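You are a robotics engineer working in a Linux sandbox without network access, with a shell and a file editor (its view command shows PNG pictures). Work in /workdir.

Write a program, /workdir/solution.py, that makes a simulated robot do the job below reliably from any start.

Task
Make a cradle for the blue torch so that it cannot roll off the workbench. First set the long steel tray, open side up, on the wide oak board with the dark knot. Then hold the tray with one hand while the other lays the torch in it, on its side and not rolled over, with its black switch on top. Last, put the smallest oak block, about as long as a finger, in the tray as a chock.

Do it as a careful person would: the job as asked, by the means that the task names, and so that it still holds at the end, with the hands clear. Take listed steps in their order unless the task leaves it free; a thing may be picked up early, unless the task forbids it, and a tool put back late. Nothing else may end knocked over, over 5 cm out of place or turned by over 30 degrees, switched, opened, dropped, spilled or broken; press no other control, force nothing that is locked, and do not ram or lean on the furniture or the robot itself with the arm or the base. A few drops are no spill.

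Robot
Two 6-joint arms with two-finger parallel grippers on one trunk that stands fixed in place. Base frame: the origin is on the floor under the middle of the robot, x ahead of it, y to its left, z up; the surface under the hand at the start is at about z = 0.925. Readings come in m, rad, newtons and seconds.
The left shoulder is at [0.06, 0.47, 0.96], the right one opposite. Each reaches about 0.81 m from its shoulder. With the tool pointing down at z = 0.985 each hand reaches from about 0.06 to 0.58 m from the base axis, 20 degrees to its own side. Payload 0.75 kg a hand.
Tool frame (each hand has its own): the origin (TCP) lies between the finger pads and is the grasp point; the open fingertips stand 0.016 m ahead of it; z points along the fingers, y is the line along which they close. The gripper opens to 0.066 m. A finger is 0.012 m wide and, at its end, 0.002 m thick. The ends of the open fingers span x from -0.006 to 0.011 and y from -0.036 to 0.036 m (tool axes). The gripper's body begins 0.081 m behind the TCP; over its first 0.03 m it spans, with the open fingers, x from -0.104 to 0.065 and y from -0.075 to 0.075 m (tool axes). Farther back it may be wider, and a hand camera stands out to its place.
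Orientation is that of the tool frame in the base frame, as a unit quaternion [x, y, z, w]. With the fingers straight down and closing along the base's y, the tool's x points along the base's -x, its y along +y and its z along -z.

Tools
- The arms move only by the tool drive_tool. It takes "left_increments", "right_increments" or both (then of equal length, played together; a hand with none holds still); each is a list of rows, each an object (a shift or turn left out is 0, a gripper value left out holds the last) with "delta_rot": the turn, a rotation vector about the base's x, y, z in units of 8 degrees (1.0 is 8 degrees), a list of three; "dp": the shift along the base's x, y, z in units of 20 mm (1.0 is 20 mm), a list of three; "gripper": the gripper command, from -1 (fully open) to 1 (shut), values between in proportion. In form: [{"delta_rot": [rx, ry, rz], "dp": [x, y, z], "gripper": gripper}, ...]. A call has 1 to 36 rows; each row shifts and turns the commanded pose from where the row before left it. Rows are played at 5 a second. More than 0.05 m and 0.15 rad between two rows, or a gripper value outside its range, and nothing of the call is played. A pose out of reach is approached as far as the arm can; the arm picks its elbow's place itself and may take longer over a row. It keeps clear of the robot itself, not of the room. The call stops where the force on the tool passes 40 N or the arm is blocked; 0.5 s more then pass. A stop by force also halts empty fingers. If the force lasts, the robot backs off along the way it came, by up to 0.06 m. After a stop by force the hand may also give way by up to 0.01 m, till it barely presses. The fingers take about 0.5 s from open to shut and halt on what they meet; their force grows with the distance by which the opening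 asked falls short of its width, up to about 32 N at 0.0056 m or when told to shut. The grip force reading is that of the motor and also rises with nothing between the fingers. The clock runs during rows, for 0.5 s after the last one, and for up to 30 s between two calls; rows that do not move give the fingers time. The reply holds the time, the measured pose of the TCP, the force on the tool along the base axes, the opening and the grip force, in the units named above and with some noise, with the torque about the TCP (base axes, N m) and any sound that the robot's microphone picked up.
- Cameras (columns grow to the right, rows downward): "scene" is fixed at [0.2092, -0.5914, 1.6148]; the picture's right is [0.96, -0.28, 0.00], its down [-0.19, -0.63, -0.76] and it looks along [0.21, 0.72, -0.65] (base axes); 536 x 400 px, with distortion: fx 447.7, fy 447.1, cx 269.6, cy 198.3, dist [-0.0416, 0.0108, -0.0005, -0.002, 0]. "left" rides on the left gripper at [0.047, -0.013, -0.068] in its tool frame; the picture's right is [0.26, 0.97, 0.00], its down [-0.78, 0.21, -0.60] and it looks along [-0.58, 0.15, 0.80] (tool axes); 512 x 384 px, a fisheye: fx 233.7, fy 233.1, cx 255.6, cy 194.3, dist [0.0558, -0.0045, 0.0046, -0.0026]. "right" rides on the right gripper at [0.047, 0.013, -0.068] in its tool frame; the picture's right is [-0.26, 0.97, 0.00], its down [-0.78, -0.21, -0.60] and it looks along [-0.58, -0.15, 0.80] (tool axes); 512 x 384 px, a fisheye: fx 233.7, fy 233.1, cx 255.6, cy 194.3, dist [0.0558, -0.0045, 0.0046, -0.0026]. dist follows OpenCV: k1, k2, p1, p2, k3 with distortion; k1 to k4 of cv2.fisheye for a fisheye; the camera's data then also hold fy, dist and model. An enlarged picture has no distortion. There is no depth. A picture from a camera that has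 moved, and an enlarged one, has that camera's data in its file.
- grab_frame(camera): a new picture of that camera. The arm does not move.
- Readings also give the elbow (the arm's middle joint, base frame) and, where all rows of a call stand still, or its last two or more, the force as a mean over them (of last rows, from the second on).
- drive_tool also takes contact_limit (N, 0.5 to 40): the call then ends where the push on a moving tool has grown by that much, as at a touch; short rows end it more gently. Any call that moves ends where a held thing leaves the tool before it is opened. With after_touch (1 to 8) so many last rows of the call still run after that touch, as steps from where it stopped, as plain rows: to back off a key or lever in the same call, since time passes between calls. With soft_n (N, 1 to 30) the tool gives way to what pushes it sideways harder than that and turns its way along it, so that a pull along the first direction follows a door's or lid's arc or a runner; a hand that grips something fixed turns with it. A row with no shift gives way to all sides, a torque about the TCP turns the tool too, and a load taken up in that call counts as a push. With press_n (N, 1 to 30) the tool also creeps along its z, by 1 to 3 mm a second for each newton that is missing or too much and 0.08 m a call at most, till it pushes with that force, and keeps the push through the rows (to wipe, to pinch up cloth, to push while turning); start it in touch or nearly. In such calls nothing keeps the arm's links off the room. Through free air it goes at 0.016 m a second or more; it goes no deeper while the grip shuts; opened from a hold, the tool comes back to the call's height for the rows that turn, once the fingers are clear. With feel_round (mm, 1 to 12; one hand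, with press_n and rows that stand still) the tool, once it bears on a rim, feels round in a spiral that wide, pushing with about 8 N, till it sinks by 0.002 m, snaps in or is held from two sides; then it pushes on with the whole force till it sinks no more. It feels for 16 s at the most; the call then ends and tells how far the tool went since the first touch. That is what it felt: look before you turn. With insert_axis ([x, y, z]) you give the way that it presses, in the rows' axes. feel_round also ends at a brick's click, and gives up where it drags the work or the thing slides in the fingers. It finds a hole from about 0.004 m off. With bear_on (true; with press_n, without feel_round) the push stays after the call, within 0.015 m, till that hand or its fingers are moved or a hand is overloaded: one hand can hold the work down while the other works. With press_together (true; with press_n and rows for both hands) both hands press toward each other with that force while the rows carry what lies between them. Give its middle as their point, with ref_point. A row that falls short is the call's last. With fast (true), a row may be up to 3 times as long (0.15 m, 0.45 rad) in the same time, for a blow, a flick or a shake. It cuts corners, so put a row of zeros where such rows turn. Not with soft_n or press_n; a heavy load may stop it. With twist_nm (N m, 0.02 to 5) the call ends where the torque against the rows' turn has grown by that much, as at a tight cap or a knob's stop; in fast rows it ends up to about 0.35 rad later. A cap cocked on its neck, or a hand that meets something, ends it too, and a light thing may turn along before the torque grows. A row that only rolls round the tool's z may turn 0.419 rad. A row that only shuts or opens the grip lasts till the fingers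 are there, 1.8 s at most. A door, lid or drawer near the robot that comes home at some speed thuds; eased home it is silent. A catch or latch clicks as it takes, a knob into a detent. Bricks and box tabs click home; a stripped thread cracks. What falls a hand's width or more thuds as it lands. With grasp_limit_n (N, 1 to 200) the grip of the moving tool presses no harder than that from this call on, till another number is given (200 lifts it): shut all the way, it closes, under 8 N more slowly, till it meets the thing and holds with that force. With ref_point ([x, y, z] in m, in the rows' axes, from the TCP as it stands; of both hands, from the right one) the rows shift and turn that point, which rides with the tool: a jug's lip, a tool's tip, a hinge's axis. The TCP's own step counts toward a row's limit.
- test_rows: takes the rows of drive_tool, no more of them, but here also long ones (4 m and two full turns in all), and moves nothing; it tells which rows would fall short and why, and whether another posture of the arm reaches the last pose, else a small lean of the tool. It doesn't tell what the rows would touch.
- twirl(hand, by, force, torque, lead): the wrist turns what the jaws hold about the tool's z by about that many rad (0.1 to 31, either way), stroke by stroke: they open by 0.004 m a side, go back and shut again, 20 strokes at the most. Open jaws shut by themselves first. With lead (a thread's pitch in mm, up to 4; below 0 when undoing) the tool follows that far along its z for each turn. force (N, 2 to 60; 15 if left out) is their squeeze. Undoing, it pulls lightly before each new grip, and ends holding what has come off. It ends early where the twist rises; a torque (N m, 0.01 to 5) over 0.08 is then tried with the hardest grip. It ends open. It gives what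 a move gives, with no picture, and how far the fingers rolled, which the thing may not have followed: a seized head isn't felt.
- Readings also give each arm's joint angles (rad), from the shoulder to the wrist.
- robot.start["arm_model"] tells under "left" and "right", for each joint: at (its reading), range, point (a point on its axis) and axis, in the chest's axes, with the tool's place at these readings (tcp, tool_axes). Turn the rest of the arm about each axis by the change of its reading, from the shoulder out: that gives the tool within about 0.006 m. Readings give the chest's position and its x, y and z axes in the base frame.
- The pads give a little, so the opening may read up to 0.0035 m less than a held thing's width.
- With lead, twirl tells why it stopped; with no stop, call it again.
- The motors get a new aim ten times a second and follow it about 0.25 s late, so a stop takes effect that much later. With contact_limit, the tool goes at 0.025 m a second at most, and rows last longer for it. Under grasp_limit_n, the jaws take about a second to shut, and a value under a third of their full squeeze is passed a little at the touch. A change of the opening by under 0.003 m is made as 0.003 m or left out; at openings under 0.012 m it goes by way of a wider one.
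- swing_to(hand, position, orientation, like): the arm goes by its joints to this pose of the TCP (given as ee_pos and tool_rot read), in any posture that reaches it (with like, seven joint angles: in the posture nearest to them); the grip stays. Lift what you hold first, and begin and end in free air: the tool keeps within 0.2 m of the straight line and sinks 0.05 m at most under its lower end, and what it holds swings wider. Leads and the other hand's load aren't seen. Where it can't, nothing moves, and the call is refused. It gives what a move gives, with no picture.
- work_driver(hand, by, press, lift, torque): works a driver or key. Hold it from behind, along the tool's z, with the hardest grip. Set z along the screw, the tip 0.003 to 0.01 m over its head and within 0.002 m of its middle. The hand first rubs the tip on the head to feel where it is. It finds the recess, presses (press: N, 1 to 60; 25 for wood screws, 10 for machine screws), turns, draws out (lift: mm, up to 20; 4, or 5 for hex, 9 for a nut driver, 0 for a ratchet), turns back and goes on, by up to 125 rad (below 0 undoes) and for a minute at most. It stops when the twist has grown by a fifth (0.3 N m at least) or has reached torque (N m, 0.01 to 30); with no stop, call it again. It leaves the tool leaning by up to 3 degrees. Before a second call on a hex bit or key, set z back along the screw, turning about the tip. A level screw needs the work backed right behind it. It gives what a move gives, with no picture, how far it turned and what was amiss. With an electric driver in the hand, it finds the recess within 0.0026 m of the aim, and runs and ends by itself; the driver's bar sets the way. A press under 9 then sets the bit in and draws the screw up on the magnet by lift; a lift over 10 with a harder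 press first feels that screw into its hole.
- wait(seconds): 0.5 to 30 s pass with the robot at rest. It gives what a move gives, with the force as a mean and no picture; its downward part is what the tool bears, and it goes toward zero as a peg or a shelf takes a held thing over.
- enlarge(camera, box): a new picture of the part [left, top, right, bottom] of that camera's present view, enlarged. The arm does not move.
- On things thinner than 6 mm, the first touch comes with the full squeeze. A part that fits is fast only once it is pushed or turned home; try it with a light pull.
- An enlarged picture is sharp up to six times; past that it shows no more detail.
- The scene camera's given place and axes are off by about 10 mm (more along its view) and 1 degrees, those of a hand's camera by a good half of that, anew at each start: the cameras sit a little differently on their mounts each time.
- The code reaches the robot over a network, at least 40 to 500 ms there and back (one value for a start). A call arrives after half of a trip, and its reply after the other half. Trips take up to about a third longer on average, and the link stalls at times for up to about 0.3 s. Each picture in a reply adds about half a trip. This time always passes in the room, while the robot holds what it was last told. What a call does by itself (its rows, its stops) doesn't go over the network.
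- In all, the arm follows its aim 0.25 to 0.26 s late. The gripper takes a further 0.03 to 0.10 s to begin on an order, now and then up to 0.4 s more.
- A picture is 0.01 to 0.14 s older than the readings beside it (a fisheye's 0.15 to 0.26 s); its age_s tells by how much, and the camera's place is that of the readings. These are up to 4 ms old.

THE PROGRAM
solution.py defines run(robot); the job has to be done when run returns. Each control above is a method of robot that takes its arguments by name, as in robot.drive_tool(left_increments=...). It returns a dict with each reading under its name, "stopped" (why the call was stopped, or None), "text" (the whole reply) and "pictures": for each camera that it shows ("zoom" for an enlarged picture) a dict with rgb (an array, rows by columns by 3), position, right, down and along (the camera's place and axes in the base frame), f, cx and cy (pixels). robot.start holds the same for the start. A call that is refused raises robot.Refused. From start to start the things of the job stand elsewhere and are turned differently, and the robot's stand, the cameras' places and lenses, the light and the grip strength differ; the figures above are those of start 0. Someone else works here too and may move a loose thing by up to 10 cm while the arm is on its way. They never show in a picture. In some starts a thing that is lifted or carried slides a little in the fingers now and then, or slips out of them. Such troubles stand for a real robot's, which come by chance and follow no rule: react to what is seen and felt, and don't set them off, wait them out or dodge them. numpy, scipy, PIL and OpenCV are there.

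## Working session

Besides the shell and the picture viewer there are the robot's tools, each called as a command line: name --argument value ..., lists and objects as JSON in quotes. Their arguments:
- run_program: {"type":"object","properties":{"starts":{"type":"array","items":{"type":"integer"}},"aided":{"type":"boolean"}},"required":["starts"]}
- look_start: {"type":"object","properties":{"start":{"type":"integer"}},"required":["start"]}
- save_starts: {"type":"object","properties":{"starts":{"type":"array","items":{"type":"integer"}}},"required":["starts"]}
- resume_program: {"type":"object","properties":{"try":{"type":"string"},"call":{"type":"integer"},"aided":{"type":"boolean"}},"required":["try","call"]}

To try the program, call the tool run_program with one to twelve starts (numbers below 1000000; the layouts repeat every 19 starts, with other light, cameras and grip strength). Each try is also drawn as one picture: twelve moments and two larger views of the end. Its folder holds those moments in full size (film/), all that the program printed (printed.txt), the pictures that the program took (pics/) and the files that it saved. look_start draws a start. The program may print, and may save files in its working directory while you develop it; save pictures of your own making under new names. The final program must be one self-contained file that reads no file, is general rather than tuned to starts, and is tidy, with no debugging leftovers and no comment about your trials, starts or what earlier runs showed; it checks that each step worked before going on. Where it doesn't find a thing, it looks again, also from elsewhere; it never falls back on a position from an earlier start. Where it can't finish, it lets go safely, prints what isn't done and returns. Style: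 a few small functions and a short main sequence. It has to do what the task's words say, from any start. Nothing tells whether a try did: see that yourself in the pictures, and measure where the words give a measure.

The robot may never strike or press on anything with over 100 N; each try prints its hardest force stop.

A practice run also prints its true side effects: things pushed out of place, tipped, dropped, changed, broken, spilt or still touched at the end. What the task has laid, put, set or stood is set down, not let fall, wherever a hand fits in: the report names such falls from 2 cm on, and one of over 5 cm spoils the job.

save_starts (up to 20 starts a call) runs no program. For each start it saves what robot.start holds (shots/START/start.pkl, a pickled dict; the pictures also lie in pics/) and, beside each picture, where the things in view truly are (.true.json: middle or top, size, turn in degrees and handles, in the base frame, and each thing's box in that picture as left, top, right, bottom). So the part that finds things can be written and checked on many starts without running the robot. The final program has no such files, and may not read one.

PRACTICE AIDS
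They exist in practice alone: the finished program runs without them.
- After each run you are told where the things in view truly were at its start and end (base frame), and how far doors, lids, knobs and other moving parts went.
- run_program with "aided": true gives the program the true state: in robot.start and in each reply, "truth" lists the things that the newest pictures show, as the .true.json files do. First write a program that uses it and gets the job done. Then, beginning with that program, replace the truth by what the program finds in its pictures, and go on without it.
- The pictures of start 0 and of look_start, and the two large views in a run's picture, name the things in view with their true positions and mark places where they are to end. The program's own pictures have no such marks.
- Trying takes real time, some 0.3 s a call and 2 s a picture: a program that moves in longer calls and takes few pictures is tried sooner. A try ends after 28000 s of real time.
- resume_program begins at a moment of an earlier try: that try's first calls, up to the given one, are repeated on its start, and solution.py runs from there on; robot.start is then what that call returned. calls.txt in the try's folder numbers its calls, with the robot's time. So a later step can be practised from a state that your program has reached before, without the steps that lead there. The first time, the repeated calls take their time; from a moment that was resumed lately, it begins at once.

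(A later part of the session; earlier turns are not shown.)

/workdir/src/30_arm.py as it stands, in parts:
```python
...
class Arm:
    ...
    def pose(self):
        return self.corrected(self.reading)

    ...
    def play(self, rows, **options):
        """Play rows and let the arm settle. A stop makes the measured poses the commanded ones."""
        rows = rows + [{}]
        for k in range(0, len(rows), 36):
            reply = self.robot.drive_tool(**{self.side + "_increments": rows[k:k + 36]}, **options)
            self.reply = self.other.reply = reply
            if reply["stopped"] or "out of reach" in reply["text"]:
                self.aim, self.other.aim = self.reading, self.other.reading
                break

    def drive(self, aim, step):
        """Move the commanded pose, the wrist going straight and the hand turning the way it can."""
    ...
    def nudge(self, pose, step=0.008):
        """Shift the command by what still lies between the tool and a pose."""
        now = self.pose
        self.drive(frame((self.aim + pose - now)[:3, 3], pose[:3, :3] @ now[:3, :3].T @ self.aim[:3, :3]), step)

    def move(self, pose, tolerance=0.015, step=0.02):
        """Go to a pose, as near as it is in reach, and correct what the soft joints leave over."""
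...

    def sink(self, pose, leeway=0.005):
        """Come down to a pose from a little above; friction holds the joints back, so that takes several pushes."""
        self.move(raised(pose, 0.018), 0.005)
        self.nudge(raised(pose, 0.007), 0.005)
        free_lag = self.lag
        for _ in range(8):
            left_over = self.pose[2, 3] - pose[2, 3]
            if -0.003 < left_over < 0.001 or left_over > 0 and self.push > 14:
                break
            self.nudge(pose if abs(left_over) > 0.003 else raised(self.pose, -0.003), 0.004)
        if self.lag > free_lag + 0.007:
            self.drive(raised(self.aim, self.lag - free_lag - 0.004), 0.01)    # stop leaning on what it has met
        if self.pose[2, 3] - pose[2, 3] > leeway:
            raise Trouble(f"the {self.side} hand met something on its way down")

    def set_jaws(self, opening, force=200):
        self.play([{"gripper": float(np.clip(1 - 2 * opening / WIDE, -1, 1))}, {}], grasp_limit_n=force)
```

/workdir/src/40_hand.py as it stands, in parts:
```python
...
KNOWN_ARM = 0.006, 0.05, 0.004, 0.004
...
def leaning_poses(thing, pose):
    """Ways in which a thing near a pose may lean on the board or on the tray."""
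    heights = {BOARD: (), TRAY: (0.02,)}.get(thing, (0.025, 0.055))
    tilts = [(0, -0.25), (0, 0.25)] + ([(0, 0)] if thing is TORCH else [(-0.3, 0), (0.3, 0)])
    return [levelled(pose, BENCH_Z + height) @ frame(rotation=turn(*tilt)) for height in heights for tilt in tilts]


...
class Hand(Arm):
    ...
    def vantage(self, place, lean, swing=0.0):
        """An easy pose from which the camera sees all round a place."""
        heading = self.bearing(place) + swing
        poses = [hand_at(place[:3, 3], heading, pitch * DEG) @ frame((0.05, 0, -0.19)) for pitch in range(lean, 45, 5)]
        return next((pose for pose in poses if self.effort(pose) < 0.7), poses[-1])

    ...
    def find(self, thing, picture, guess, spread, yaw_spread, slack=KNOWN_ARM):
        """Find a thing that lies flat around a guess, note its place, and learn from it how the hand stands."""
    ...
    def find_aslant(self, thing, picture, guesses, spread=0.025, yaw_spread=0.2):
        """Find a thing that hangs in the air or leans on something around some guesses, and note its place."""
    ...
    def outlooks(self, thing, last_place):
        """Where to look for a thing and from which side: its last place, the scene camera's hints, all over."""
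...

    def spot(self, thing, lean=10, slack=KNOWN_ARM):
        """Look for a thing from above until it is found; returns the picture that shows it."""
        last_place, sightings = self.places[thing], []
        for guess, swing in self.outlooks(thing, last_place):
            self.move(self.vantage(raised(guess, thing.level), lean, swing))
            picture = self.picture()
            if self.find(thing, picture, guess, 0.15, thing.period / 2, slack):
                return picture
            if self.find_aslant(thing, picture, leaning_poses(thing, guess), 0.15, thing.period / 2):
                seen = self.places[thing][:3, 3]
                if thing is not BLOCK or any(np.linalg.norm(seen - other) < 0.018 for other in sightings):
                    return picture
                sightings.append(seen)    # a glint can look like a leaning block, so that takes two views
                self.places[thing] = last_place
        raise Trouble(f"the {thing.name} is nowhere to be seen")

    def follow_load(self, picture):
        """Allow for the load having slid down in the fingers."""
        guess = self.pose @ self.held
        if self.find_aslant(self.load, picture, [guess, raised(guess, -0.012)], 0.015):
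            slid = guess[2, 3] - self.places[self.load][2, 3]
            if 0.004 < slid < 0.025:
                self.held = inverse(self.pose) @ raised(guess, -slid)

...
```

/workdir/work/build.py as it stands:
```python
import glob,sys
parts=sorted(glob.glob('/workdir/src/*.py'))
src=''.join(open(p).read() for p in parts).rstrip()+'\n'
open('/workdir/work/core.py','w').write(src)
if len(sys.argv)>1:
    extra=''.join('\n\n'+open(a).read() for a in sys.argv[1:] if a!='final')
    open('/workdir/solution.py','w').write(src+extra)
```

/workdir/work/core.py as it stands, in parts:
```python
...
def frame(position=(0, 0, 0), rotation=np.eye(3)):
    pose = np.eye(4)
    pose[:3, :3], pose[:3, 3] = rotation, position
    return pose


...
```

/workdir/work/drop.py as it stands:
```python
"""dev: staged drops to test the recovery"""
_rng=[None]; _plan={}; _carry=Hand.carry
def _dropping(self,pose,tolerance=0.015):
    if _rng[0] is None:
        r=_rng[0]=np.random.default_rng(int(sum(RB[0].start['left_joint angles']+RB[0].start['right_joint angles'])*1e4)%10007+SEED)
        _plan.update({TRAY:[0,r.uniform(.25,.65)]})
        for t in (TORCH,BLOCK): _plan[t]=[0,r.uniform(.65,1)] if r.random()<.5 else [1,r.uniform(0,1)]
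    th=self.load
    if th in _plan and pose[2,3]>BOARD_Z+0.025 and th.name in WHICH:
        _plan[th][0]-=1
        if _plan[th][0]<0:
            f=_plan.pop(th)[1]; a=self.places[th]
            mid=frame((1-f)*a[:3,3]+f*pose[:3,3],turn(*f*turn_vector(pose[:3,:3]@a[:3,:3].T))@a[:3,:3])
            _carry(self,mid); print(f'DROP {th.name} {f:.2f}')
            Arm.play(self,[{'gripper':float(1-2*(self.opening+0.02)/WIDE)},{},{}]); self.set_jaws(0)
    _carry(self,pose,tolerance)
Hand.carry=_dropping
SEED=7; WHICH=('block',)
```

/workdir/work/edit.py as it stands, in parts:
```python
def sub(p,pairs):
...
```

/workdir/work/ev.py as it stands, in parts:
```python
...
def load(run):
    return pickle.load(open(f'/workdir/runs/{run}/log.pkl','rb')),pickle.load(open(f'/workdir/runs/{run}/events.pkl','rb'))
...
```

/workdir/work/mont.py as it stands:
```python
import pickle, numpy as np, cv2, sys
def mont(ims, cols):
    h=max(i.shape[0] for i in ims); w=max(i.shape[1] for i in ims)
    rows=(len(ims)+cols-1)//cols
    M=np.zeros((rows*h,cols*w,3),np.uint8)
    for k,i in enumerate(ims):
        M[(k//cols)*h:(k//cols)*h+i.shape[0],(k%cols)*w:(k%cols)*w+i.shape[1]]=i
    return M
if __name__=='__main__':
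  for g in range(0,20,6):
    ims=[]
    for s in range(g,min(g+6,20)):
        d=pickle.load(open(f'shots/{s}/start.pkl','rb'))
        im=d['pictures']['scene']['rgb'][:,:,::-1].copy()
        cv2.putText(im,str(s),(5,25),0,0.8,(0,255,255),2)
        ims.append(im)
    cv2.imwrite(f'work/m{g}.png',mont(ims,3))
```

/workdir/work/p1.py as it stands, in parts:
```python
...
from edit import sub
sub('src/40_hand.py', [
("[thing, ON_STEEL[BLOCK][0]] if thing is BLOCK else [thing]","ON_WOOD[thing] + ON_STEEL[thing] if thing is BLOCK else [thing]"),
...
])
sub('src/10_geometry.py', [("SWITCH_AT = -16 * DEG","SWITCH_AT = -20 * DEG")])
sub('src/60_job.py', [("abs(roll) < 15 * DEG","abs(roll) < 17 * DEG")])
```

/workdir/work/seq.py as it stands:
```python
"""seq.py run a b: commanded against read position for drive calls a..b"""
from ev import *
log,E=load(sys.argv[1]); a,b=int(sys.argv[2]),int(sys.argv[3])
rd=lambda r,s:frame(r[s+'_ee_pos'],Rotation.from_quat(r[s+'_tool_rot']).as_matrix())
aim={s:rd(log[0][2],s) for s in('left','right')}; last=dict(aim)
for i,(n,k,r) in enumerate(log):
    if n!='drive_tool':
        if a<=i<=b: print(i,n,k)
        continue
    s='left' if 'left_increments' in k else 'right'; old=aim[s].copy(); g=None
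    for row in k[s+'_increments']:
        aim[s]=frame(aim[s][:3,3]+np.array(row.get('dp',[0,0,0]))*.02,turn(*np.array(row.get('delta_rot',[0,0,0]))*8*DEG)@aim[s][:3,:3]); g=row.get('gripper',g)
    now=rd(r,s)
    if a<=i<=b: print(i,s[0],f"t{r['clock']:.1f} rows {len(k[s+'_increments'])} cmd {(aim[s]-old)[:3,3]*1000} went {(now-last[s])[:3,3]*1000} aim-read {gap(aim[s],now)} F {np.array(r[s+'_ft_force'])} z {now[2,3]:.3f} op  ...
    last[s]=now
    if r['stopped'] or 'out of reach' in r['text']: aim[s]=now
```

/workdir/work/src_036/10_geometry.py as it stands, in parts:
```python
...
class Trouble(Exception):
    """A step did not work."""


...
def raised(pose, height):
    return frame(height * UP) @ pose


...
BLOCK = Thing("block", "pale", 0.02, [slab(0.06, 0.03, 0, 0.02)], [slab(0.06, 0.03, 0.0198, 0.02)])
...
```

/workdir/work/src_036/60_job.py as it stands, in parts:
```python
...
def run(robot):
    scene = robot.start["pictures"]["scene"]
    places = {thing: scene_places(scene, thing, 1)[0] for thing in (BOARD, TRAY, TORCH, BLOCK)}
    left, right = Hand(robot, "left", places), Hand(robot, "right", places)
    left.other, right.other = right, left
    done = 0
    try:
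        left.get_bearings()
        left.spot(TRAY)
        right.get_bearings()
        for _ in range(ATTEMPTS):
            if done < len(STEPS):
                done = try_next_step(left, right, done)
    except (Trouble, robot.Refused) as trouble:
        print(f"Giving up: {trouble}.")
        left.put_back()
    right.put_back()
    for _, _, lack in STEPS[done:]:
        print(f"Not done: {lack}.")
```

```bash
cd /workdir && for s in 28 33; do echo == $s; n=$(grep -m1 "TROUBLE sink" runs/038_start$s/trace.txt | sed 's/^\[\([0-9]*\)\].*/\1/'); grep -m1 -B4 "TROUBLE sink" runs/038_start$s/trace.txt | cut -c1-150; (cd work; python3 seq.py 038_start$s $((n-7)) $n | cut -c1-170); done; echo == 24; awk '/DROP block/{f=1} f' runs/038_start24/trace.txt | grep -v -E "find (tray|torch)|roll|still" | head -18 | cut -c1-150
```

```text
== 28
[134] r find block (0.426,-0.005,z0.967 y41 r0 p-0) m1.00 s1.00 st1.4 T(0.430,0.005,z0.967 y-139 t0)
[134] plan block c0.3 x-8 hd-0 p30 r0
[137] r find block (0.426,-0.004,z0.967 y41 r0 p-0) m0.84 s0.99 st0.3 T(0.430,0.005,z0.967 y-139 t0)
[140] r find block (0.428,-0.002,z0.967 y41 r0 p-0) m0.94 s0.94 st0.8 T(0.430,0.005,z0.967 y-139 t0)
[147] TROUBLE sink the right hand met something on its way down
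140 grab_frame {'camera': 'right'}
141 r t255.0 rows 6 cmd [  1.6   1.1 -41.1] went [ -1.    1.1 -35.7] aim-read [-0.3 -1.  23.4]mm [ 1.8 -2.  -0.9]deg F [14.4 19.7  4.3] z 1.021 op 0.0480   
142 r t256.0 rows 2 cmd [ 2.7 -0.2 -5.4] went [ 1.8  0.1 -2.5] aim-read [ 0.6 -1.4 20.5]mm [ 1.2 -1.6 -1. ]deg F [13.  17.7  3.9] z 1.019 op 0.0480   
143 r t257.5 rows 4 cmd [  0.9  -0.4 -13.9] went [ 0.7 -1.5 -8.8] aim-read [ 0.8 -0.2 15.5]mm [ 0.8 -1.4 -0.7]deg F [ 8.5 13.7  3.7] z 1.010 op 0.0480   
144 r t259.1 rows 5 cmd [  0.3   1.1 -12.1] went [ 0.2 -0.7 -5.6] aim-read [0.9 1.6 9. ]mm [ 0.3 -0.9 -0.6]deg F [5.5 8.9 4.8] z 1.004 op 0.0480   
145 r t260.3 rows 3 cmd [ 0.1  1.8 -6.5] went [-0.8 -0.7 -0.8] aim-read [1.8 4.1 3.3]mm [ 0.  -0.7 -0.6]deg F [-11.7 -15.2  -5.8] z 1.004 op 0.0480   
146 r t261.5 rows 3 cmd [ 0.9  2.5 -5.7] went [ 0.8  1.4 -6.4] aim-read [1.9 5.1 4.1]mm [ 0.1 -0.6 -0.6]deg F [-10.4 -15.8  -3.5] z 0.997 op 0.0480   
147 r t262.5 rows 2 cmd [ 0.  -0.   7.4] went [1.  1.2 7.2] aim-read [0.9 3.9 4.3]mm [-0.1 -0.4 -0.5]deg F [-11.7 -15.4  -5.5] z 1.004 op 0.0480   
== 33
[94] r find block (0.639,-0.219,z0.925 y-74 r0 p-0) m0.99 s1.00 st0.2 T(0.636,-0.215,z0.925 y107 t0)
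[98] r down [-0.7  2.  -0.6]mm [0.  0.2 0.2]deg push 6 lag 1 open 0.0479
[99] r clasp block 0.0289 rel [ 6.4 -6.2 23.6] x6 hd155 p35 r-9
[102] r aslant block (0.461,-0.248,z0.972 y-17 r3 p-16)  m0.37 s0.79 st3.4 T(0.459,-0.243,z0.944 y163 t14)
[106] TROUBLE sink the right hand met something on its way down
99 r t164.6 rows 3 cmd [0. 0. 0.] went [ 0.9  0.7 -2. ] aim-read [0.9 2.3 0.8]mm [-0.8 -1.5 -0.6]deg F [-5.  -0.9  3.5] z 0.949 op 0.0289 g1.00  
100 r t166.2 rows 5 cmd [-1.2 -2.1 57.2] went [-2.1 -2.5 53. ] aim-read [1.8 2.7 5. ]mm [-0.1 -1.8 -0.8]deg F [-15.2  -3.1  -2.3] z 1.002 op 0.0287   
101 r t170.3 rows 18 cmd [-168.   -24.4    0.1] went [-165.   -24.8  -10. ] aim-read [-1.2  3.1 15.1]mm [ 1.4 -3.  -0.3]deg F [27.6  9.5  1.5] z 0.992 op 0.0287   
102 grab_frame {'camera': 'right'}
103 r t173.6 rows 4 cmd [ -1.3   2.9 -26.9] went [ -2.7   2.3 -23.7] aim-read [ 0.2  3.7 11.9]mm [ 1.9 -3.4 -0.4]deg F [26.3  7.1  2.8] z 0.968 op 0.0287   
104 r t175.0 rows 4 cmd [  1.5   1.  -14.2] went [ 0.   1.8 -4.2] aim-read [1.7 2.9 2. ]mm [ 1.3 -2.5 -0.8]deg F [19.4  7.2  9.6] z 0.964 op 0.0287   
105 r t176.7 rows 6 cmd [  1.5  -0.7 -16.9] went [ 0.5  1.3 -3.1] aim-read [  2.8   0.9 -11.9]mm [-0.1 -1.  -0.7]deg F [15.1  5.3 19. ] z 0.961 op 0.0292   
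106 r t177.7 rows 2 cmd [0.  0.  9.8] went [-1.  -1.8  0. ] aim-read [ 3.8  2.7 -2. ]mm [ 0.6 -1.2 -1.1]deg F [-21.3  -6.5  -2.5] z 0.961 op 0.0292   
== 24
DROP block 0.80
[106] TROUBLE play the block slipped out of the fingers
Trying again: the block slipped out of the fingers.
[115] HOLD 2 of 2
[117] r find block NO T(0.165,-0.256,z0.000 y66 t0)
[117] r aslant block (0.454,-0.042,z0.989 y42 r1 p30)  m0.74 s0.74 st3.0 EDGE T(0.165,-0.256,z0.000 y66 t0)
[119] r find block NO T(0.165,-0.256,z0.000 y66 t0)
[119] r aslant block (0.351,-0.025,z0.949 y-50 r18 p1)  m0.72 s0.72 st0.3 T(0.165,-0.256,z0.000 y66 t0)
[121] r find block NO T(0.165,-0.256,z0.000 y66 t0)
[121] r aslant block NO   T(0.165,-0.256,z0.000 y66 t0)
[126] r find block NO T(0.165,-0.256,z0.000 y66 t0)
[126] r aslant block (0.394,0.112,z0.944 y-19 r1 p-4)  m0.67 s0.67 st1.9 T(0.165,-0.256,z0.000 y66 t0)
[128] r find block NO T(0.165,-0.256,z0.000 y66 t0)
[128] r aslant block (0.462,-0.040,z0.993 y47 r12 p31)  m0.74 s0.74 st3.9 EDGE T(0.165,-0.256,z0.000 y66 t0)
[128] plan block c13.7 x-13 hd-0 p45 r0
[128] plan regrip x-19 hd13 p50 r20 -> x-21 hd1 p50 r20
[128] handy (0.460,-0.126,z0.925 y56 r0 p-0)
[131] r aslant block (0.487,-0.020,z1.002 y47 r12 p29) guess (0.462,-0.040,z0.993 y47 r12 p31) m0.46 s0.68 st1.1 EDGE T(0.165,-0.256,z0.000 y66 t0)
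```

```bash
cd /workdir && grep -l "nowhere" runs/0*/trace.txt | tr '\n' ' '; echo; awk '/DROP block/{f=1} f' runs/038_start31/trace.txt | grep -v -E "roll|still|SHORT|Trying" | head -34 | cut -c1-140
```

```text
runs/038_start24/trace.txt 
DROP block 0.92
[100] TROUBLE play the block slipped out of the fingers
[108] r find tray (0.490,-0.015,z0.963 y9 r0 p-0) m0.80 s0.91 st0.4 T(0.504,-0.030,z0.963 y9 t0)
[108] r find torch (0.483,-0.037,z0.967 y12 r0 p-0) m0.93 s0.93 st0.0 T(0.494,-0.051,z0.967 y12 t0)
[108] HOLD 2 of 2
[110] r find block (0.391,-0.077,z0.925 y-39 r0 p-0) m0.92 s0.92 st0.1 T(0.405,-0.087,z0.925 y-38 t0)
[110] plan block c12.8 x-13 hd-0 p45 r0
[110] plan regrip x-18 hd26 p54 r18 -> x-22 hd1 p54 r18
[110] handy (0.420,-0.226,z0.925 y64 r0 p-0)
[113] r find block (0.395,-0.078,z0.925 y-38 r0 p-0) m0.35 s0.83 st0.4 T(0.405,-0.087,z0.925 y-38 t0)
[115] r find block (0.394,-0.078,z0.925 y-38 r0 p-0) m0.74 s0.98 st0.8 T(0.405,-0.087,z0.925 y-38 t0)
[120] r down [0.5 0.7 2.7]mm [-0.6  0.   0.4]deg push 7 lag 9 open 0.0490
[121] r clasp block 0.0216 rel [-17.7 -14.7  32.7] x-18 hd27 p54 r17
[126] r aslant block (0.414,-0.229,z0.985 y60 r12 p-6)  m0.41 s0.67 st2.2 EDGE T(0.418,-0.255,z0.968 y60 t75)
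[130] r down [1.8 3.7 6.1]mm [ 1.  -1.  -0.3]deg push 17 lag 15 open 0.0188
[134] r find block (0.411,-0.238,z0.925 y65 r0 p-0) m0.82 s0.82 st0.4 EDGE T(0.422,-0.250,z0.925 y65 t90)
[134] plan block c0.5 x-10 hd-0 p35 r0
[137] r find block (0.410,-0.237,z0.925 y65 r0 p-0) m0.60 s1.00 st0.6 EDGE T(0.422,-0.250,z0.925 y65 t90)
[139] r find block (0.411,-0.237,z0.925 y65 r0 p-0) m0.92 s1.00 st0.5 EDGE T(0.422,-0.250,z0.925 y65 t90)
[142] r down [-0.9  0.6 -0.2]mm [-0.1 -0.1  0.1]deg push 8 lag 3 open 0.0479
[143] r clasp block 0.0188 rel [-9.4  0.2 23.3] x-9 hd-0 p35 r-0
[147] r aslant block (0.440,0.000,z1.005 y9 r-2 p4)  m0.43 s0.76 st1.1 EDGE T(0.454,-0.011,z1.005 y8 t90)
[155] r down [1.  0.9 4. ]mm [ 0.6 -0.2 -0.9]deg push 5 lag 8 open 0.0188
[164] r find tray NO T(0.334,-0.066,z0.925 y124 t0)
[166] r find tray NO T(0.334,-0.066,z0.925 y124 t0)
[168] r find tray NO T(0.334,-0.066,z0.925 y124 t0)
[168] HOLD 0 of 2
[170] l find tray NO T(0.334,-0.066,z0.925 y124 t0)
[170] l aslant tray NO   T(0.334,-0.066,z0.925 y124 t0)
[172] l find tray NO T(0.334,-0.066,z0.925 y124 t0)
[172] l aslant tray NO   T(0.334,-0.066,z0.925 y124 t0)
[174] l find tray NO T(0.334,-0.066,z0.925 y124 t0)
[174] l aslant tray NO   T(0.334,-0.066,z0.925 y124 t0)
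[179] l find tray (0.342,-0.077,z0.925 y-55 r0 p-0) m0.67 s0.72 st2.1 T(0.334,-0.066,z0.925 y124 t0)
```

```bash
cd /workdir/work && cat > lags.py <<'EOF'
"""lag and push at the end of each sink, before any relief"""
from ev import *
import glob,re,os
rd=lambda r,s:frame(r[s+'_ee_pos'],Rotation.from_quat(r[s+'_tool_rot']).as_matrix())
rows=[]
for d in sorted(sum([glob.glob(f'/workdir/runs/{a}_*') for a in sys.argv[1:]],[])):
    log=pickle.load(open(d+'/log.pkl','rb')); tr=open(d+'/trace.txt').read()
    ends={int(m[1]) for m in re.finditer(r'\[(\d+)\] (?:[lr] down|TROUBLE sink)',tr)}
    z={s:log[0][2][s+'_ee_pos'][2] for s in('left','right')}; hist={}
    for i,(n,k,r) in enumerate(log):
        if n!='drive_tool': continue
        s='left' if 'left_increments' in k else 'right'; dz=sum(row.get('dp',[0,0,0])[2] for row in k[s+'_increments'])*.02; z[s]+=dz
        if 'out of reach' in r['text']: break
        if r['stopped']: z={t:r[t+'_ee_pos'][2] for t in z}
        hist[i]=(s[0],dz*1000,(r[s+'_ee_pos'][2]-z[s])*1000,r[s+'_ft_force'][2],r[s+'_finger_force']>5)
        if i in ends:
            h=hist[i-1] if dz>0.0029 and i-1 in hist and hist[i-1][2]>8 else hist[i]; rows.append((h[0],h[4],h[2],h[3]))
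import collections
for key in [('l',False),('l',True),('r',False),('r',True)]:
    a=np.array([r[2:] for r in rows if r[:2]==key]); print(key,len(a),'lag pct',np.percentile(a[:,0],[0,10,50,90,100]),'push pct',np.percentile(a[:,1],[0,10,50,90,100]))
    print('   lag>8:',[(round(x),round(y)) for x,y in a if x>8]); print('   push>11, lag<=8:',[(round(x),round(y)) for x,y in a if x<=8 and y>11])
EOF
python3 lags.py 034 035 037
```

```text
('l', False) 88 lag pct [-25.7 -16.6   1.    5.2   9.9] push pct [-7.9 -2.4  6.   7.1 15.1]
   lag>8: [(10, 6), (10, 9), (10, 7), (9, 15)]
   push>11, lag<=8: []
('l', True) 32 lag pct [-24.3 -10.4   1.5  12.2  20.7] push pct [ 0.1  2.6 11.4 15.4 16.6]
   lag>8: [(10, 14), (14, 16), (10, 17), (12, 15), (8, 6), (13, 3), (21, 15)]
   push>11, lag<=8: [(2, 14), (-11, 11), (-2, 14), (6, 14), (-4, 14), (6, 15), (0, 14), (4, 16), (-4, 15), (1, 12), (3, 11), (4, 14)]
('r', False) 141 lag pct [-26.3   1.5   6.5  10.6  19.1] push pct [-3.8  3.6  6.7 15.5 24.6]
   lag>8: [(9, 9), (11, 9), (12, 18), (8, 15), (8, 16), (8, 15), (12, 17), (10, 17), (8, 16), (10, 9), (8, 7), (13, 7), (9, 6), (19, 19), (8, -1), (11, 7), (11, 7), (16, 6), (10, 11), (8, 12), (9, 7), (9, 6), (10, 7), (8, 10), (8, 6), (11, 15), (12, 16), (18, 25), (10, 18), (13, 16), (16, 20), (13, 17), (11, 7), (9, 6), (8, 7), (11, 16), (10, 17), (12, 17), (9, 6), (8, 3)]
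   push>11, lag<=8: []
('r', True) 119 lag pct [-12.2   1.2   9.6  18.8  25.9] push pct [-1.4  6.7 14.7 18.2 22.2]
   lag>8: [(11, 17), (19, 16), (10, 18), (21, 16), (11, 16), (11, 18), (13, 15), (12, 17), (15, 17), (15, 17), (12, 15), (23, 15), (14, 16), (8, 8), (22, 16), (25, 17), (25, 15), (17, 16), (26, 22), (9, 16), (9, 15), (12, 13), (14, 16), (11, 7), (9, 15), (12, 16), (18, 15), (8, 15), (13, 14), (23, 20), (12, 12), (12, 16), (15, 17), (20, 8), (8, 9), (16, 17), (14, 18), (12, 14), (9, 15), (13, 16), (16, 16), (13, 15), (12, 15), (10, 15), (10, 8), (17, 16), (15, 21), (13, 19), (12, 19), (19, 19), (12, 15), (24, 19), (15, 16), (18, 18), (10, 17), (21, 14), (16, 9), (11, 18), (19, 17), (17, 21), (13, 15), (17, 13), (10, 14), (10, 15), (8, 15), (21, 15), (13, 14), (12, 15), (14, 15)]
   push>11, lag<=8: [(7, 16), (4, 11), (6, 15), (7, 13), (5, 14), (7, 14), (5, 16), (8, 17), (1, 17), (3, 13), (5, 11), (6, 13), (7, 12), (-1, 14), (5, 16), (8, 15)]
```

```bash
cd /workdir/work && python3 seq.py 038_start31 143 164 | cut -c1-200; python3 - <<'EOF'
import pickle,cv2,numpy as np
log=pickle.load(open('/workdir/runs/038_start31/log.pkl','rb'))
ims=[]
for i in (108,115,147,164):
    r=log[i][2]; im=r['pictures']['right']['rgb'][...,::-1].copy(); cv2.putText(im,str(i),(5,20),0,.7,(0,255,255),2); ims.append(cv2.resize(im,None,fx=.75,fy=.75))
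    print(i,[(t['name'][:8],t['centre'],t['yaw'],t['tilt']) for t in r['truth'] if t['name'][:5] in('magne','thick','torch','oak s') and 'centre' in t])
cv2.imwrite('s.png',np.hstack(ims))
EOF
```

```text
143 r t275.1 rows 3 cmd [0. 0. 0.] went [ 0.8  0.  -0.7] aim-read [ 2.3  1.8 -2.2]mm [-0.6 -0.6 -0.5]deg F [3.4 1.4 7.6] z 0.944 op 0.0188 g1.00  
144 r t277.4 rows 8 cmd [  0.4  -3.6 102.1] went [ 0.7 -4.3 86.9] aim-read [ 2.   2.5 13. ]mm [ 0.3 -2.3 -0.6]deg F [-1.7  0.8 -9.8] z 1.031 op 0.0188   
145 r t281.6 rows 18 cmd [-49.3 246.   13.3] went [-48.6 243.5  20.5] aim-read [1.3 5.  5.8]mm [ 0.4 -0.2 -0.5]deg F [ -6.6 -20.5  -8.1] z 1.051 op 0.0188   
146 r t283.7 rows 7 cmd [ 79.1   9.6 -10.2] went [ 78.3  12.7 -10.1] aim-read [2.1 2.  5.7]mm [ 0.1  0.  -0.4]deg F [-14.2 -24.7  -9.9] z 1.041 op 0.0188   
147 grab_frame {'camera': 'right'}
148 r t287.0 rows 3 cmd [-1.8 -3.2 32.4] went [-0.7 -3.6 33. ] aim-read [1.  2.4 5.1]mm [ 0.3 -0.  -0.3]deg F [-15.  -25.1 -12.3] z 1.074 op 0.0188   
149 r t290.5 rows 14 cmd [ -27.4 -252.7  -13. ] went [ -23.8 -251.1  -17.3] aim-read [-2.6  0.8  9.4]mm [ 0.1 -1.8 -0. ]deg F [11.6  6.9  1.9] z 1.057 op 0.0188   
150 r t292.4 rows 6 cmd [ -2.7   1.4 -96.5] went [ -6.8  -1.5 -83.4] aim-read [ 1.5  3.7 -3.7]mm [-0.5 -0.3 -0.8]deg F [2.7 2.  6.8] z 0.974 op 0.0188   
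151 r t293.6 rows 3 cmd [  1.5   3.5 -12.1] went [  2.5   3.5 -12.5] aim-read [ 0.5  3.7 -3.3]mm [-0.5 -0.4 -0.4]deg F [ 3.3 -1.2  7. ] z 0.961 op 0.0188   
152 r t295.1 rows 4 cmd [ -1.    0.5 -10. ] went [-1.   1.4 -9.8] aim-read [ 0.5  2.8 -3.5]mm [-0.6 -0.6 -0.7]deg F [2.8 1.  6.5] z 0.951 op 0.0188   
153 r t296.3 rows 3 cmd [-0.4 -0.8 -7.4] went [ 1.5  1.6 -1.4] aim-read [-1.4  0.5 -9.5]mm [-1.3  0.1 -0.3]deg F [ 4.5  0.1 11.8] z 0.950 op 0.0188   
154 r t297.6 rows 3 cmd [-2.1 -2.1 -5.8] went [-0.6 -0.8 -1.9] aim-read [ -2.8  -0.8 -13.4]mm [-1.8  0.9  0.3]deg F [ 6.   1.7 15.2] z 0.948 op 0.0188   
155 r t298.6 rows 2 cmd [0.  0.  5.9] went [-0.5 -0.4  0. ] aim-read [-2.3 -0.4 -7.5]mm [-1.9  0.4  0.6]deg F [0.  0.9 4.8] z 0.948 op 0.0188   
156 r t300.1 rows 3 cmd [0. 0. 0.] went [-3.7 -2.8 -6.1] aim-read [ 1.4  2.4 -1.4]mm [-0.5 -0.7 -0.6]deg F [-5.2 -0.4  0.4] z 0.942 op 0.0347 g-0.05  
157 r t303.3 rows 13 cmd [  1.7  -4.3 118.2] went [  1.1  -4.6 101.7] aim-read [ 2.   2.6 15.1]mm [-0.1 -2.4 -0.4]deg F [-1.   1.7 -9.5] z 1.044 op 0.0347   
158 r t304.6 rows 3 cmd [-0.8 -3.2 39.6] went [ 0.4 -3.2 42.7] aim-read [ 0.8  2.7 11.9]mm [ 0.1 -1.8 -0.8]deg F [ -4.6  -1.  -10.9] z 1.086 op 0.0347   
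159 r t307.5 rows 11 cmd [-89.5 -69.2  39.9] went [-86.2 -68.3  43.1] aim-read [-2.5  1.8  8.8]mm [-0.1 -1.5 -0.3]deg F [ 1.3 -1.1 -8.5] z 1.129 op 0.0347   
160 r t309.0 rows 3 cmd [0. 0. 0.] went [-0.7 -0.4  1.4] aim-read [-1.8  2.2  7.4]mm [ 0.2 -1.5  0.2]deg F [ 0.3  1.4 -6.7] z 1.131 op 0.0658 g-1.00  
161 l t310.2 rows 3 cmd [0. 0. 0.] went [-0.9  0.5  1.6] aim-read [-0.9  0.9  0.7]mm [-0.2  0.  -0.1]deg F [ 0.9 -0.4  0.1] z 1.139 op 0.0658 g-1.00  
162 l t311.5 rows 3 cmd [0. 0. 0.] went [0. 0. 0.] aim-read [-0.9  0.9  0.7]mm [-0.2  0.  -0.1]deg F [-0.5  0.3 -0.5] z 1.139 op 0.0658 g-1.00  
163 r t314.5 rows 12 cmd [110.  181.   -1.9] went [105.6 177.7   0.3] aim-read [2.6 5.5 5.1]mm [ 0.3 -1.1 -0. ]deg F [-12.8 -11.   -9.4] z 1.131 op 0.0658   
164 grab_frame {'camera': 'right'}
108 [('magnetic', [0.504, -0.03, 0.975], -81.0, 0), ('thick oa', [0.524, -0.069, 0.944], -5.0, 0), ('torch', [0.494, -0.051, 0.989], 12.0, 0), ('oak scra', [0.405, -0.087, 0.935], -38.0, 0)]
115 [('magnetic', [0.504, -0.03, 0.975], -81.0, 0), ('thick oa', [0.524, -0.069, 0.944], -5.0, 0), ('torch', [0.494, -0.051, 0.989], 12.0, 0), ('oak scra', [0.405, -0.087, 0.935], -38.0, 0)]
147 [('magnetic', [0.334, -0.066, 0.937], 34.0, 0), ('thick oa', [0.533, -0.068, 0.944], -7.0, 0), ('torch', [0.345, -0.077, 0.949], 128.0, 72), ('oak scra', [0.454, -0.011, 1.022], 8.0, 90)]
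164 [('magnetic', [0.334, -0.066, 0.937], 34.0, 0), ('thick oa', [0.533, -0.068, 0.944], -7.0, 0), ('torch', [0.345, -0.077, 0.949], 128.0, 72), ('oak scra', [0.422, -0.249, 0.94], 63.0, 90)]
```

View /workdir/work/s.png

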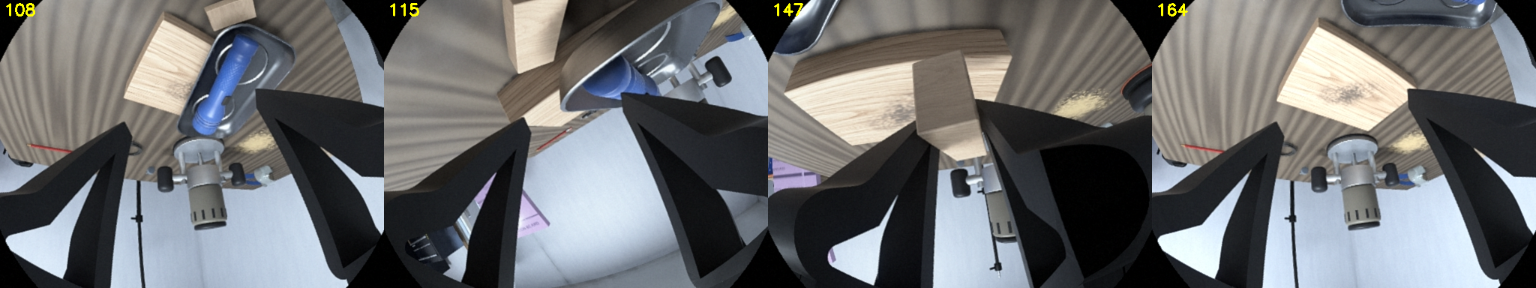

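```bash
cd /workdir/work && python3 seq.py 038_start31 116 126 | cut -c1-200; python3 - <<'EOF'
import pickle,cv2,numpy as np
log=pickle.load(open('/workdir/runs/038_start31/log.pkl','rb'))
ims=[]
for i in (126,134,137):
    r=log[i][2]; im=r['pictures']['right']['rgb'][...,::-1].copy(); cv2.putText(im,str(i),(5,20),0,.7,(0,255,255),2); ims.append(cv2.resize(im,None,fx=.75,fy=.75))
    print(i,[(t['name'][:8],t['centre'],t['yaw'],t['tilt']) for t in r['truth'] if t['name'][:5] in('magne','thick','torch','oak s') and 'centre' in t])
cv2.imwrite('s.png',np.hstack(ims))
EOF
ls ../runs/038_start31/film
```

```text
116 r t219.3 rows 6 cmd [ -0.3   3.2 -40.9] went [ -0.4   3.8 -35.7] aim-read [ 1.4  2.  -6. ]mm [-0.5  1.2 -0.4]deg F [-1.1  3.6  9.8] z 0.982 op 0.0479   
117 r t220.3 rows 2 cmd [-0.9  0.6 -6.3] went [-1.7  1.3 -5.9] aim-read [ 2.2  1.3 -6.4]mm [-0.7  1.3 -0.5]deg F [-0.1  5.   8.6] z 0.976 op 0.0482   
118 r t221.8 rows 4 cmd [  0.8  -0.7 -11.6] went [ 0.5  2.6 -1.7] aim-read [  2.5  -2.  -16.3]mm [-2.  2. -1.]deg F [-3.4 -0.5 12.8] z 0.974 op 0.0484   
119 r t223.6 rows 6 cmd [ -0.   -3.1 -17. ] went [ 1.   1.1 -3. ] aim-read [  1.5  -6.2 -30.2]mm [-3.6  3.  -1.3]deg F [-2.2  3.7 19.2] z 0.971 op 0.0493   
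120 r t224.7 rows 2 cmd [ 0.  0. 10.] went [ -0.4  -3.3 -11.6] aim-read [ 1.9 -2.9 -8.7]mm [-1.4  1.9 -1.4]deg F [0.3 0.5 6.7] z 0.960 op 0.0490   
121 r t230.8 rows 3 cmd [0. 0. 0.] went [-0.3 -1.   4.5] aim-read [  2.2  -1.9 -13.2]mm [-1.2  1.9 -1.3]deg F [-1.5  0.6 11.9] z 0.964 op 0.0216 g1.00  
122 r t233.0 rows 8 cmd [-41.8 -27.5   8. ] went [-35.9 -27.7  -0.2] aim-read [-3.6 -1.6 -5. ]mm [-0.5  1.9 -0.8]deg F [ 9.1 15.5  6.4] z 0.964 op 0.0216   
123 r t234.9 rows 6 cmd [ 4.9  0.1 64.6] went [-0.9 -4.7 35.1] aim-read [ 2.1  3.1 24.6]mm [ 3.7 -0.7 -0.9]deg F [  1.3   1.  -13.7] z 0.999 op 0.0216   
124 r t236.4 rows 4 cmd [ 2.1  3.6 15.9] went [ 1.5  4.  14.9] aim-read [ 2.7  2.7 25.6]mm [ 4.2 -0.8 -1.1]deg F [ -0.6  -0.4 -12.3] z 1.014 op 0.0221   
125 r t240.9 rows 18 cmd [  73.1 -162.1  -37. ] went [  71.7 -161.8  -13.2] aim-read [4.1 2.4 1.7]mm [-0.4 -1.  -0.4]deg F [-13.9   0.1  -3.2] z 1.001 op 0.0190   
126 grab_frame {'camera': 'right'}
126 [('magnetic', [0.334, -0.066, 0.937], 34.0, 0), ('thick oa', [0.533, -0.068, 0.944], -7.0, 0), ('torch', [0.345, -0.077, 0.949], 128.0, 72), ('oak scra', [0.418, -0.255, 0.993], 60.0, 75)]
134 [('magnetic', [0.334, -0.066, 0.937], 34.0, 0), ('thick oa', [0.533, -0.068, 0.944], -7.0, 0), ('torch', [0.345, -0.077, 0.949], 128.0, 72), ('oak scra', [0.422, -0.25, 0.94], 65.0, 90)]
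137 [('magnetic', [0.334, -0.066, 0.937], 34.0, 0), ('thick oa', [0.533, -0.068, 0.944], -7.0, 0), ('torch', [0.345, -0.077, 0.949], 128.0, 72), ('oak scra', [0.422, -0.25, 0.94], 65.0, 90)]
00_0s.png
01_28s.png
02_69s.png
03_94s.png
04_133s.png
05_171s.png
06_241s.png
07_300s.png
08_399s.png
09_500s.png
10_652s.png
11_702s.png
```

View /workdir/work/s.png

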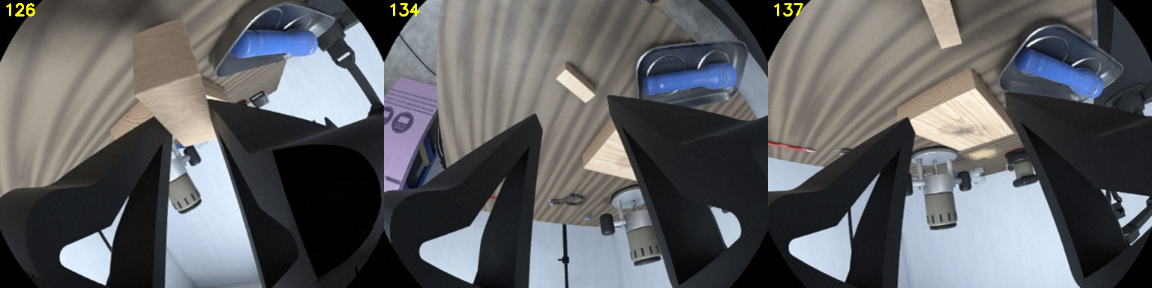

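```bash
cd /workdir && cat > /tmp/e.py <<'EOF'
import sys; sys.path.insert(0,'work')
from edit import sub
sub('src/30_arm.py',[(('    def sink(','    def set_jaws('),'''    def sink(self, pose, leeway=0.005):
        """Come down to a pose from a little above; friction holds the joints back, so that takes several pushes."""
        self.move(raised(pose, 0.018), 0.005)
        self.nudge(raised(pose, 0.007), 0.005)
        for _ in range(8):
            left_over = self.pose[2, 3] - pose[2, 3]
            if -0.003 < left_over < 0.001 or left_over > 0 and self.push > 14:
                break
            self.nudge(raised(pose, max(left_over - 0.009, 0)) if abs(left_over) > 0.003 else raised(self.pose, -0.003), 0.004)
        if self.push > 10 and self.lag > 0.008:
            self.drive(raised(self.aim, min(self.lag - 0.005, 0.015)), 0.01)    # stop leaning on what it has met
        if self.pose[2, 3] - pose[2, 3] > leeway:
            raise Trouble(f"the {self.side} hand met something on its way down")

'''.replace('''            self.nudge(raised(pose, max(left_over - 0.009, 0)) if abs(left_over) > 0.003 else raised(self.pose, -0.003), 0.004)
''','''            goal = raised(pose, max(left_over - 0.009, 0)) if abs(left_over) > 0.003 else raised(self.pose, -0.003)
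            self.nudge(goal, 0.004)
''')),
('''            if reply["stopped"] or "out of reach" in reply["text"]:
                self.aim, self.other.aim = self.reading, self.other.reading
                break
''','''            if reply["stopped"]:
                self.other.aim = self.other.reading
            if reply["stopped"] or "out of reach" in reply["text"]:
                self.aim = self.reading
                break
''')])
sub('src/10_geometry.py',[('''    """A step did not work."""
''','''    """A step did not work, and may be tried again."""


class Lost(Exception):
    """A thing is not to be seen from anywhere."""
''')])
sub('src/40_hand.py',[(('    def spot(','    def follow_load('),'''    def spot(self, thing, lean=10, slack=KNOWN_ARM):
        """Look for a thing from above until it is found; returns the picture that shows it."""
        last_place, sightings = self.places[thing], []
        for guess, swing in self.outlooks(thing, last_place):
            self.move(self.vantage(raised(guess, thing.level), lean, swing))
            picture = self.picture()
            if self.find(thing, picture, guess, 0.15, thing.period / 2, slack):
                return picture
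            leaning = leaning_poses(thing, guess) if guess is last_place else []
            if self.find_aslant(thing, picture, leaning, 0.15, thing.period / 2):
                seen = self.places[thing][:3, 3]
                if thing is not BLOCK or any(np.linalg.norm(seen - other) < 0.018 for other in sightings):
                    return picture
                sightings.append(seen)    # a glint can look like a leaning block, so that takes two views
        raise Lost(f"the {thing.name} is nowhere to be seen")

''')])
sub('src/60_job.py',[('except (Trouble, robot.Refused) as','except (Trouble, Lost, robot.Refused) as')])
EOF
python3 /tmp/e.py && sed -i "s/^SEED=7.*/SEED=11; WHICH=('block',)/" work/drop.py && python3 work/build.py work/dbg.py work/trace.py work/drop.py && awk 'length>120{print FILENAME": "FNR": "length}' src/*.py
```

```text
(no output)
```

run_program --starts '[32,28,24,35,36,37]' --aided true

```text
start 32: the program ran to its end; ended at 272 s after 145 calls; force stops 0; side effects: none; picture: runs/039_start32/film.png
truly, at the start (base frame, m): magnetic parts tray middle [0.521, 0.248, 0.937], turned -90.0 degrees; thick oak sample middle [0.484, 0.047, 0.944], turned 131.0 degrees; torch middle [0.38, -0.159, 0.947], turned 20.0 degrees; magnet tray top [0.521, 0.248, 0.929], turned -90.0 degrees; oak scrap middle [0.623, -0.277, 0.935], turned -125.0 degrees; box of wood screws middle [0.465, 0.576, 0.951], turned -90.0 degrees; long oak offcut middle [0.592, 0.733, 0.944], turned -104.0 degrees; orbital sander middle [0.586, 0.491, 0.995], turned 50.0 degrees
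truly, at the end (base frame, m): magnetic parts tray middle [0.485, 0.045, 0.975], turned -50.0 degrees; thick oak sample middle [0.484, 0.047, 0.944], turned 130.0 degrees; torch middle [0.493, 0.031, 0.989], turned 43.0 degrees; magnet tray top [0.485, 0.045, 0.967], turned -50.0 degrees; oak scrap middle [0.436, 0.045, 0.982], turned -140.0 degrees; orbital sander middle [0.586, 0.491, 0.995], turned 50.0 degrees; box of wood screws middle [0.465, 0.576, 0.951], turned -90.0 degrees
DROP block 0.72 |  block slipped out of the fingers.
calls 145 clock 271.4 real 335

start 28: the program ran to its end; ended at 256 s after 145 calls; force stops 0; side effects: none; picture: runs/039_start28/film.png
truly, at the start (base frame, m): magnetic parts tray middle [0.521, 0.198, 0.937], turned -90.0 degrees; thick oak sample middle [0.483, 0.025, 0.944], turned -80.0 degrees; torch middle [0.404, -0.284, 0.947], turned -9.0 degrees; magnet tray top [0.521, 0.198, 0.929], turned -90.0 degrees; oak scrap middle [0.563, -0.186, 0.935], turned -108.0 degrees; box of wood screws middle [0.465, 0.526, 0.951], turned -90.0 degrees; long oak offcut middle [0.592, 0.683, 0.944], turned -104.0 degrees; orbital sander middle [0.586, 0.441, 0.995], turned 50.0 degrees
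truly, at the end (base frame, m): magnetic parts tray middle [0.48, 0.022, 0.975], turned -50.0 degrees; thick oak sample middle [0.483, 0.025, 0.944], turned -80.0 degrees; torch middle [0.489, 0.005, 0.989], turned 43.0 degrees; magnet tray top [0.48, 0.022, 0.967], turned -50.0 degrees; oak scrap middle [0.433, 0.018, 0.982], turned -140.0 degrees; orbital sander middle [0.586, 0.441, 0.995], turned 50.0 degrees; box of wood screws middle [0.465, 0.526, 0.951], turned -90.0 degrees
DROP block 0.98 |  block slipped out of the fingers.
calls 145 clock 256.3 real 306

start 24: the program ran to its end; ended at 292 s after 142 calls; force stops 0; side effects: none; picture: runs/039_start24/film.png
truly, at the start (base frame, m): magnetic parts tray middle [0.571, 0.248, 0.937], turned -90.0 degrees; thick oak sample middle [0.45, 0.046, 0.944], turned 74.0 degrees; torch middle [0.511, -0.217, 0.947], turned -55.0 degrees; magnet tray top [0.571, 0.248, 0.929], turned -90.0 degrees; oak scrap middle [0.623, -0.274, 0.935], turned -26.0 degrees; box of wood screws middle [0.515, 0.576, 0.951], turned -90.0 degrees; orbital sander middle [0.636, 0.491, 0.995], turned 50.0 degrees; long oak offcut middle [0.642, 0.733, 0.944], turned -104.0 degrees
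truly, at the end (base frame, m): magnetic parts tray middle [0.45, 0.041, 0.975], turned -50.0 degrees; thick oak sample middle [0.45, 0.046, 0.944], turned 74.0 degrees; torch middle [0.458, 0.024, 0.989], turned 42.0 degrees; magnet tray top [0.45, 0.041, 0.967], turned -50.0 degrees; oak scrap middle [0.399, 0.038, 0.977], turned 40.0 degrees; orbital sander middle [0.636, 0.491, 0.995], turned 50.0 degrees; box of wood screws middle [0.515, 0.576, 0.951], turned -90.0 degrees
DROP block 0.74 |  block slipped out of the fingers.
calls 142 clock 291.8 real 346

start 35: the program ran to its end; ended at 292 s after 149 calls; force stops 0; side effects: none; picture: runs/039_start35/film.png
truly, at the start (base frame, m): magnetic parts tray middle [0.521, 0.148, 0.937], turned -90.0 degrees; thick oak sample middle [0.453, -0.041, 0.944], turned 104.0 degrees; torch middle [0.39, -0.272, 0.947], turned 23.0 degrees; magnet tray top [0.521, 0.148, 0.929], turned -90.0 degrees; oak scrap middle [0.615, -0.243, 0.935], turned 17.0 degrees; box of wood screws middle [0.465, 0.476, 0.951], turned -90.0 degrees; long oak offcut middle [0.593, 0.633, 0.944], turned -104.0 degrees; orbital sander middle [0.586, 0.391, 0.995], turned 50.0 degrees
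truly, at the end (base frame, m): magnetic parts tray middle [0.451, -0.037, 0.975], turned -51.0 degrees; thick oak sample middle [0.453, -0.041, 0.944], turned 104.0 degrees; torch middle [0.461, -0.056, 0.989], turned 41.0 degrees; magnet tray top [0.451, -0.037, 0.967], turned -51.0 degrees; oak scrap middle [0.403, -0.043, 0.982], turned -142.0 degrees; box of wood screws middle [0.465, 0.476, 0.951], turned -90.0 degrees; orbital sander middle [0.586, 0.391, 0.995], turned 50.0 degrees
DROP block 0.91 |  block slipped out of the fingers.
calls 149 clock 292.4 real 355

start 36: the program ran to its end; ended at 356 s after 178 calls; force stops 0; side effects: none; picture: runs/039_start36/film.png
truly, at the start (base frame, m): magnetic parts tray middle [0.521, 0.298, 0.937], turned -90.0 degrees; thick oak sample middle [0.53, 0.096, 0.944], turned -90.0 degrees; torch middle [0.408, -0.088, 0.947], turned 141.0 degrees; magnet tray top [0.521, 0.298, 0.929], turned -90.0 degrees; oak scrap middle [0.571, -0.167, 0.935], turned -134.0 degrees
truly, at the end (base frame, m): magnetic parts tray middle [0.511, 0.083, 0.975], turned -60.0 degrees; thick oak sample middle [0.53, 0.096, 0.944], turned -90.0 degrees; torch middle [0.507, 0.055, 0.989], turned 33.0 degrees; magnet tray top [0.511, 0.083, 0.967], turned -60.0 degrees; oak scrap middle [0.459, 0.081, 0.977], turned 32.0 degrees; orbital sander middle [0.586, 0.541, 0.995], turned 50.0 degrees; box of wood screws middle [0.465, 0.626, 0.951], turned -90.0 degrees
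 tray slipped out of the fingers. | DROP block 0.95 |  block slipped out of the fingers.
calls 178 clock 355.8 real 400

start 37: the program ran to its end; ended at 350 s after 188 calls; force stops 0; side effects: none; picture: runs/039_start37/film.png
truly, at the start (base frame, m): magnetic parts tray middle [0.521, 0.248, 0.937], turned -90.0 degrees; thick oak sample middle [0.478, 0.049, 0.944], turned -103.0 degrees; torch middle [0.421, -0.226, 0.947], turned 3.0 degrees; magnet tray top [0.521, 0.248, 0.929], turned -90.0 degrees; oak scrap middle [0.594, -0.112, 0.935], turned 114.0 degrees; orbital sander middle [0.586, 0.491, 0.995], turned 50.0 degrees
truly, at the end (base frame, m): magnetic parts tray middle [0.478, 0.049, 0.975], turned -49.0 degrees; thick oak sample middle [0.478, 0.049, 0.944], turned -103.0 degrees; torch middle [0.491, 0.034, 0.989], turned 43.0 degrees; magnet tray top [0.478, 0.049, 0.967], turned -49.0 degrees; oak scrap middle [0.437, 0.048, 0.982], turned 41.0 degrees; orbital sander middle [0.586, 0.491, 0.995], turned 50.0 degrees; box of wood screws middle [0.465, 0.576, 0.951], turned -90.0 degrees
 torch is not where it was. | [106] regrip | DROP block 0.88 |  block slipped out of the fingers.
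calls 188 clock 349.6 real 404
```

```bash
cd /workdir && python3 work/build.py final && cp solution.py work/final_040.py && grep -c -E "truth|pickle|open\(" solution.py; tail -3 solution.py
```

```text
0
    right.put_back()
    for _, _, lack in STEPS[done:]:
        print(f"Not done: {lack}.")
```

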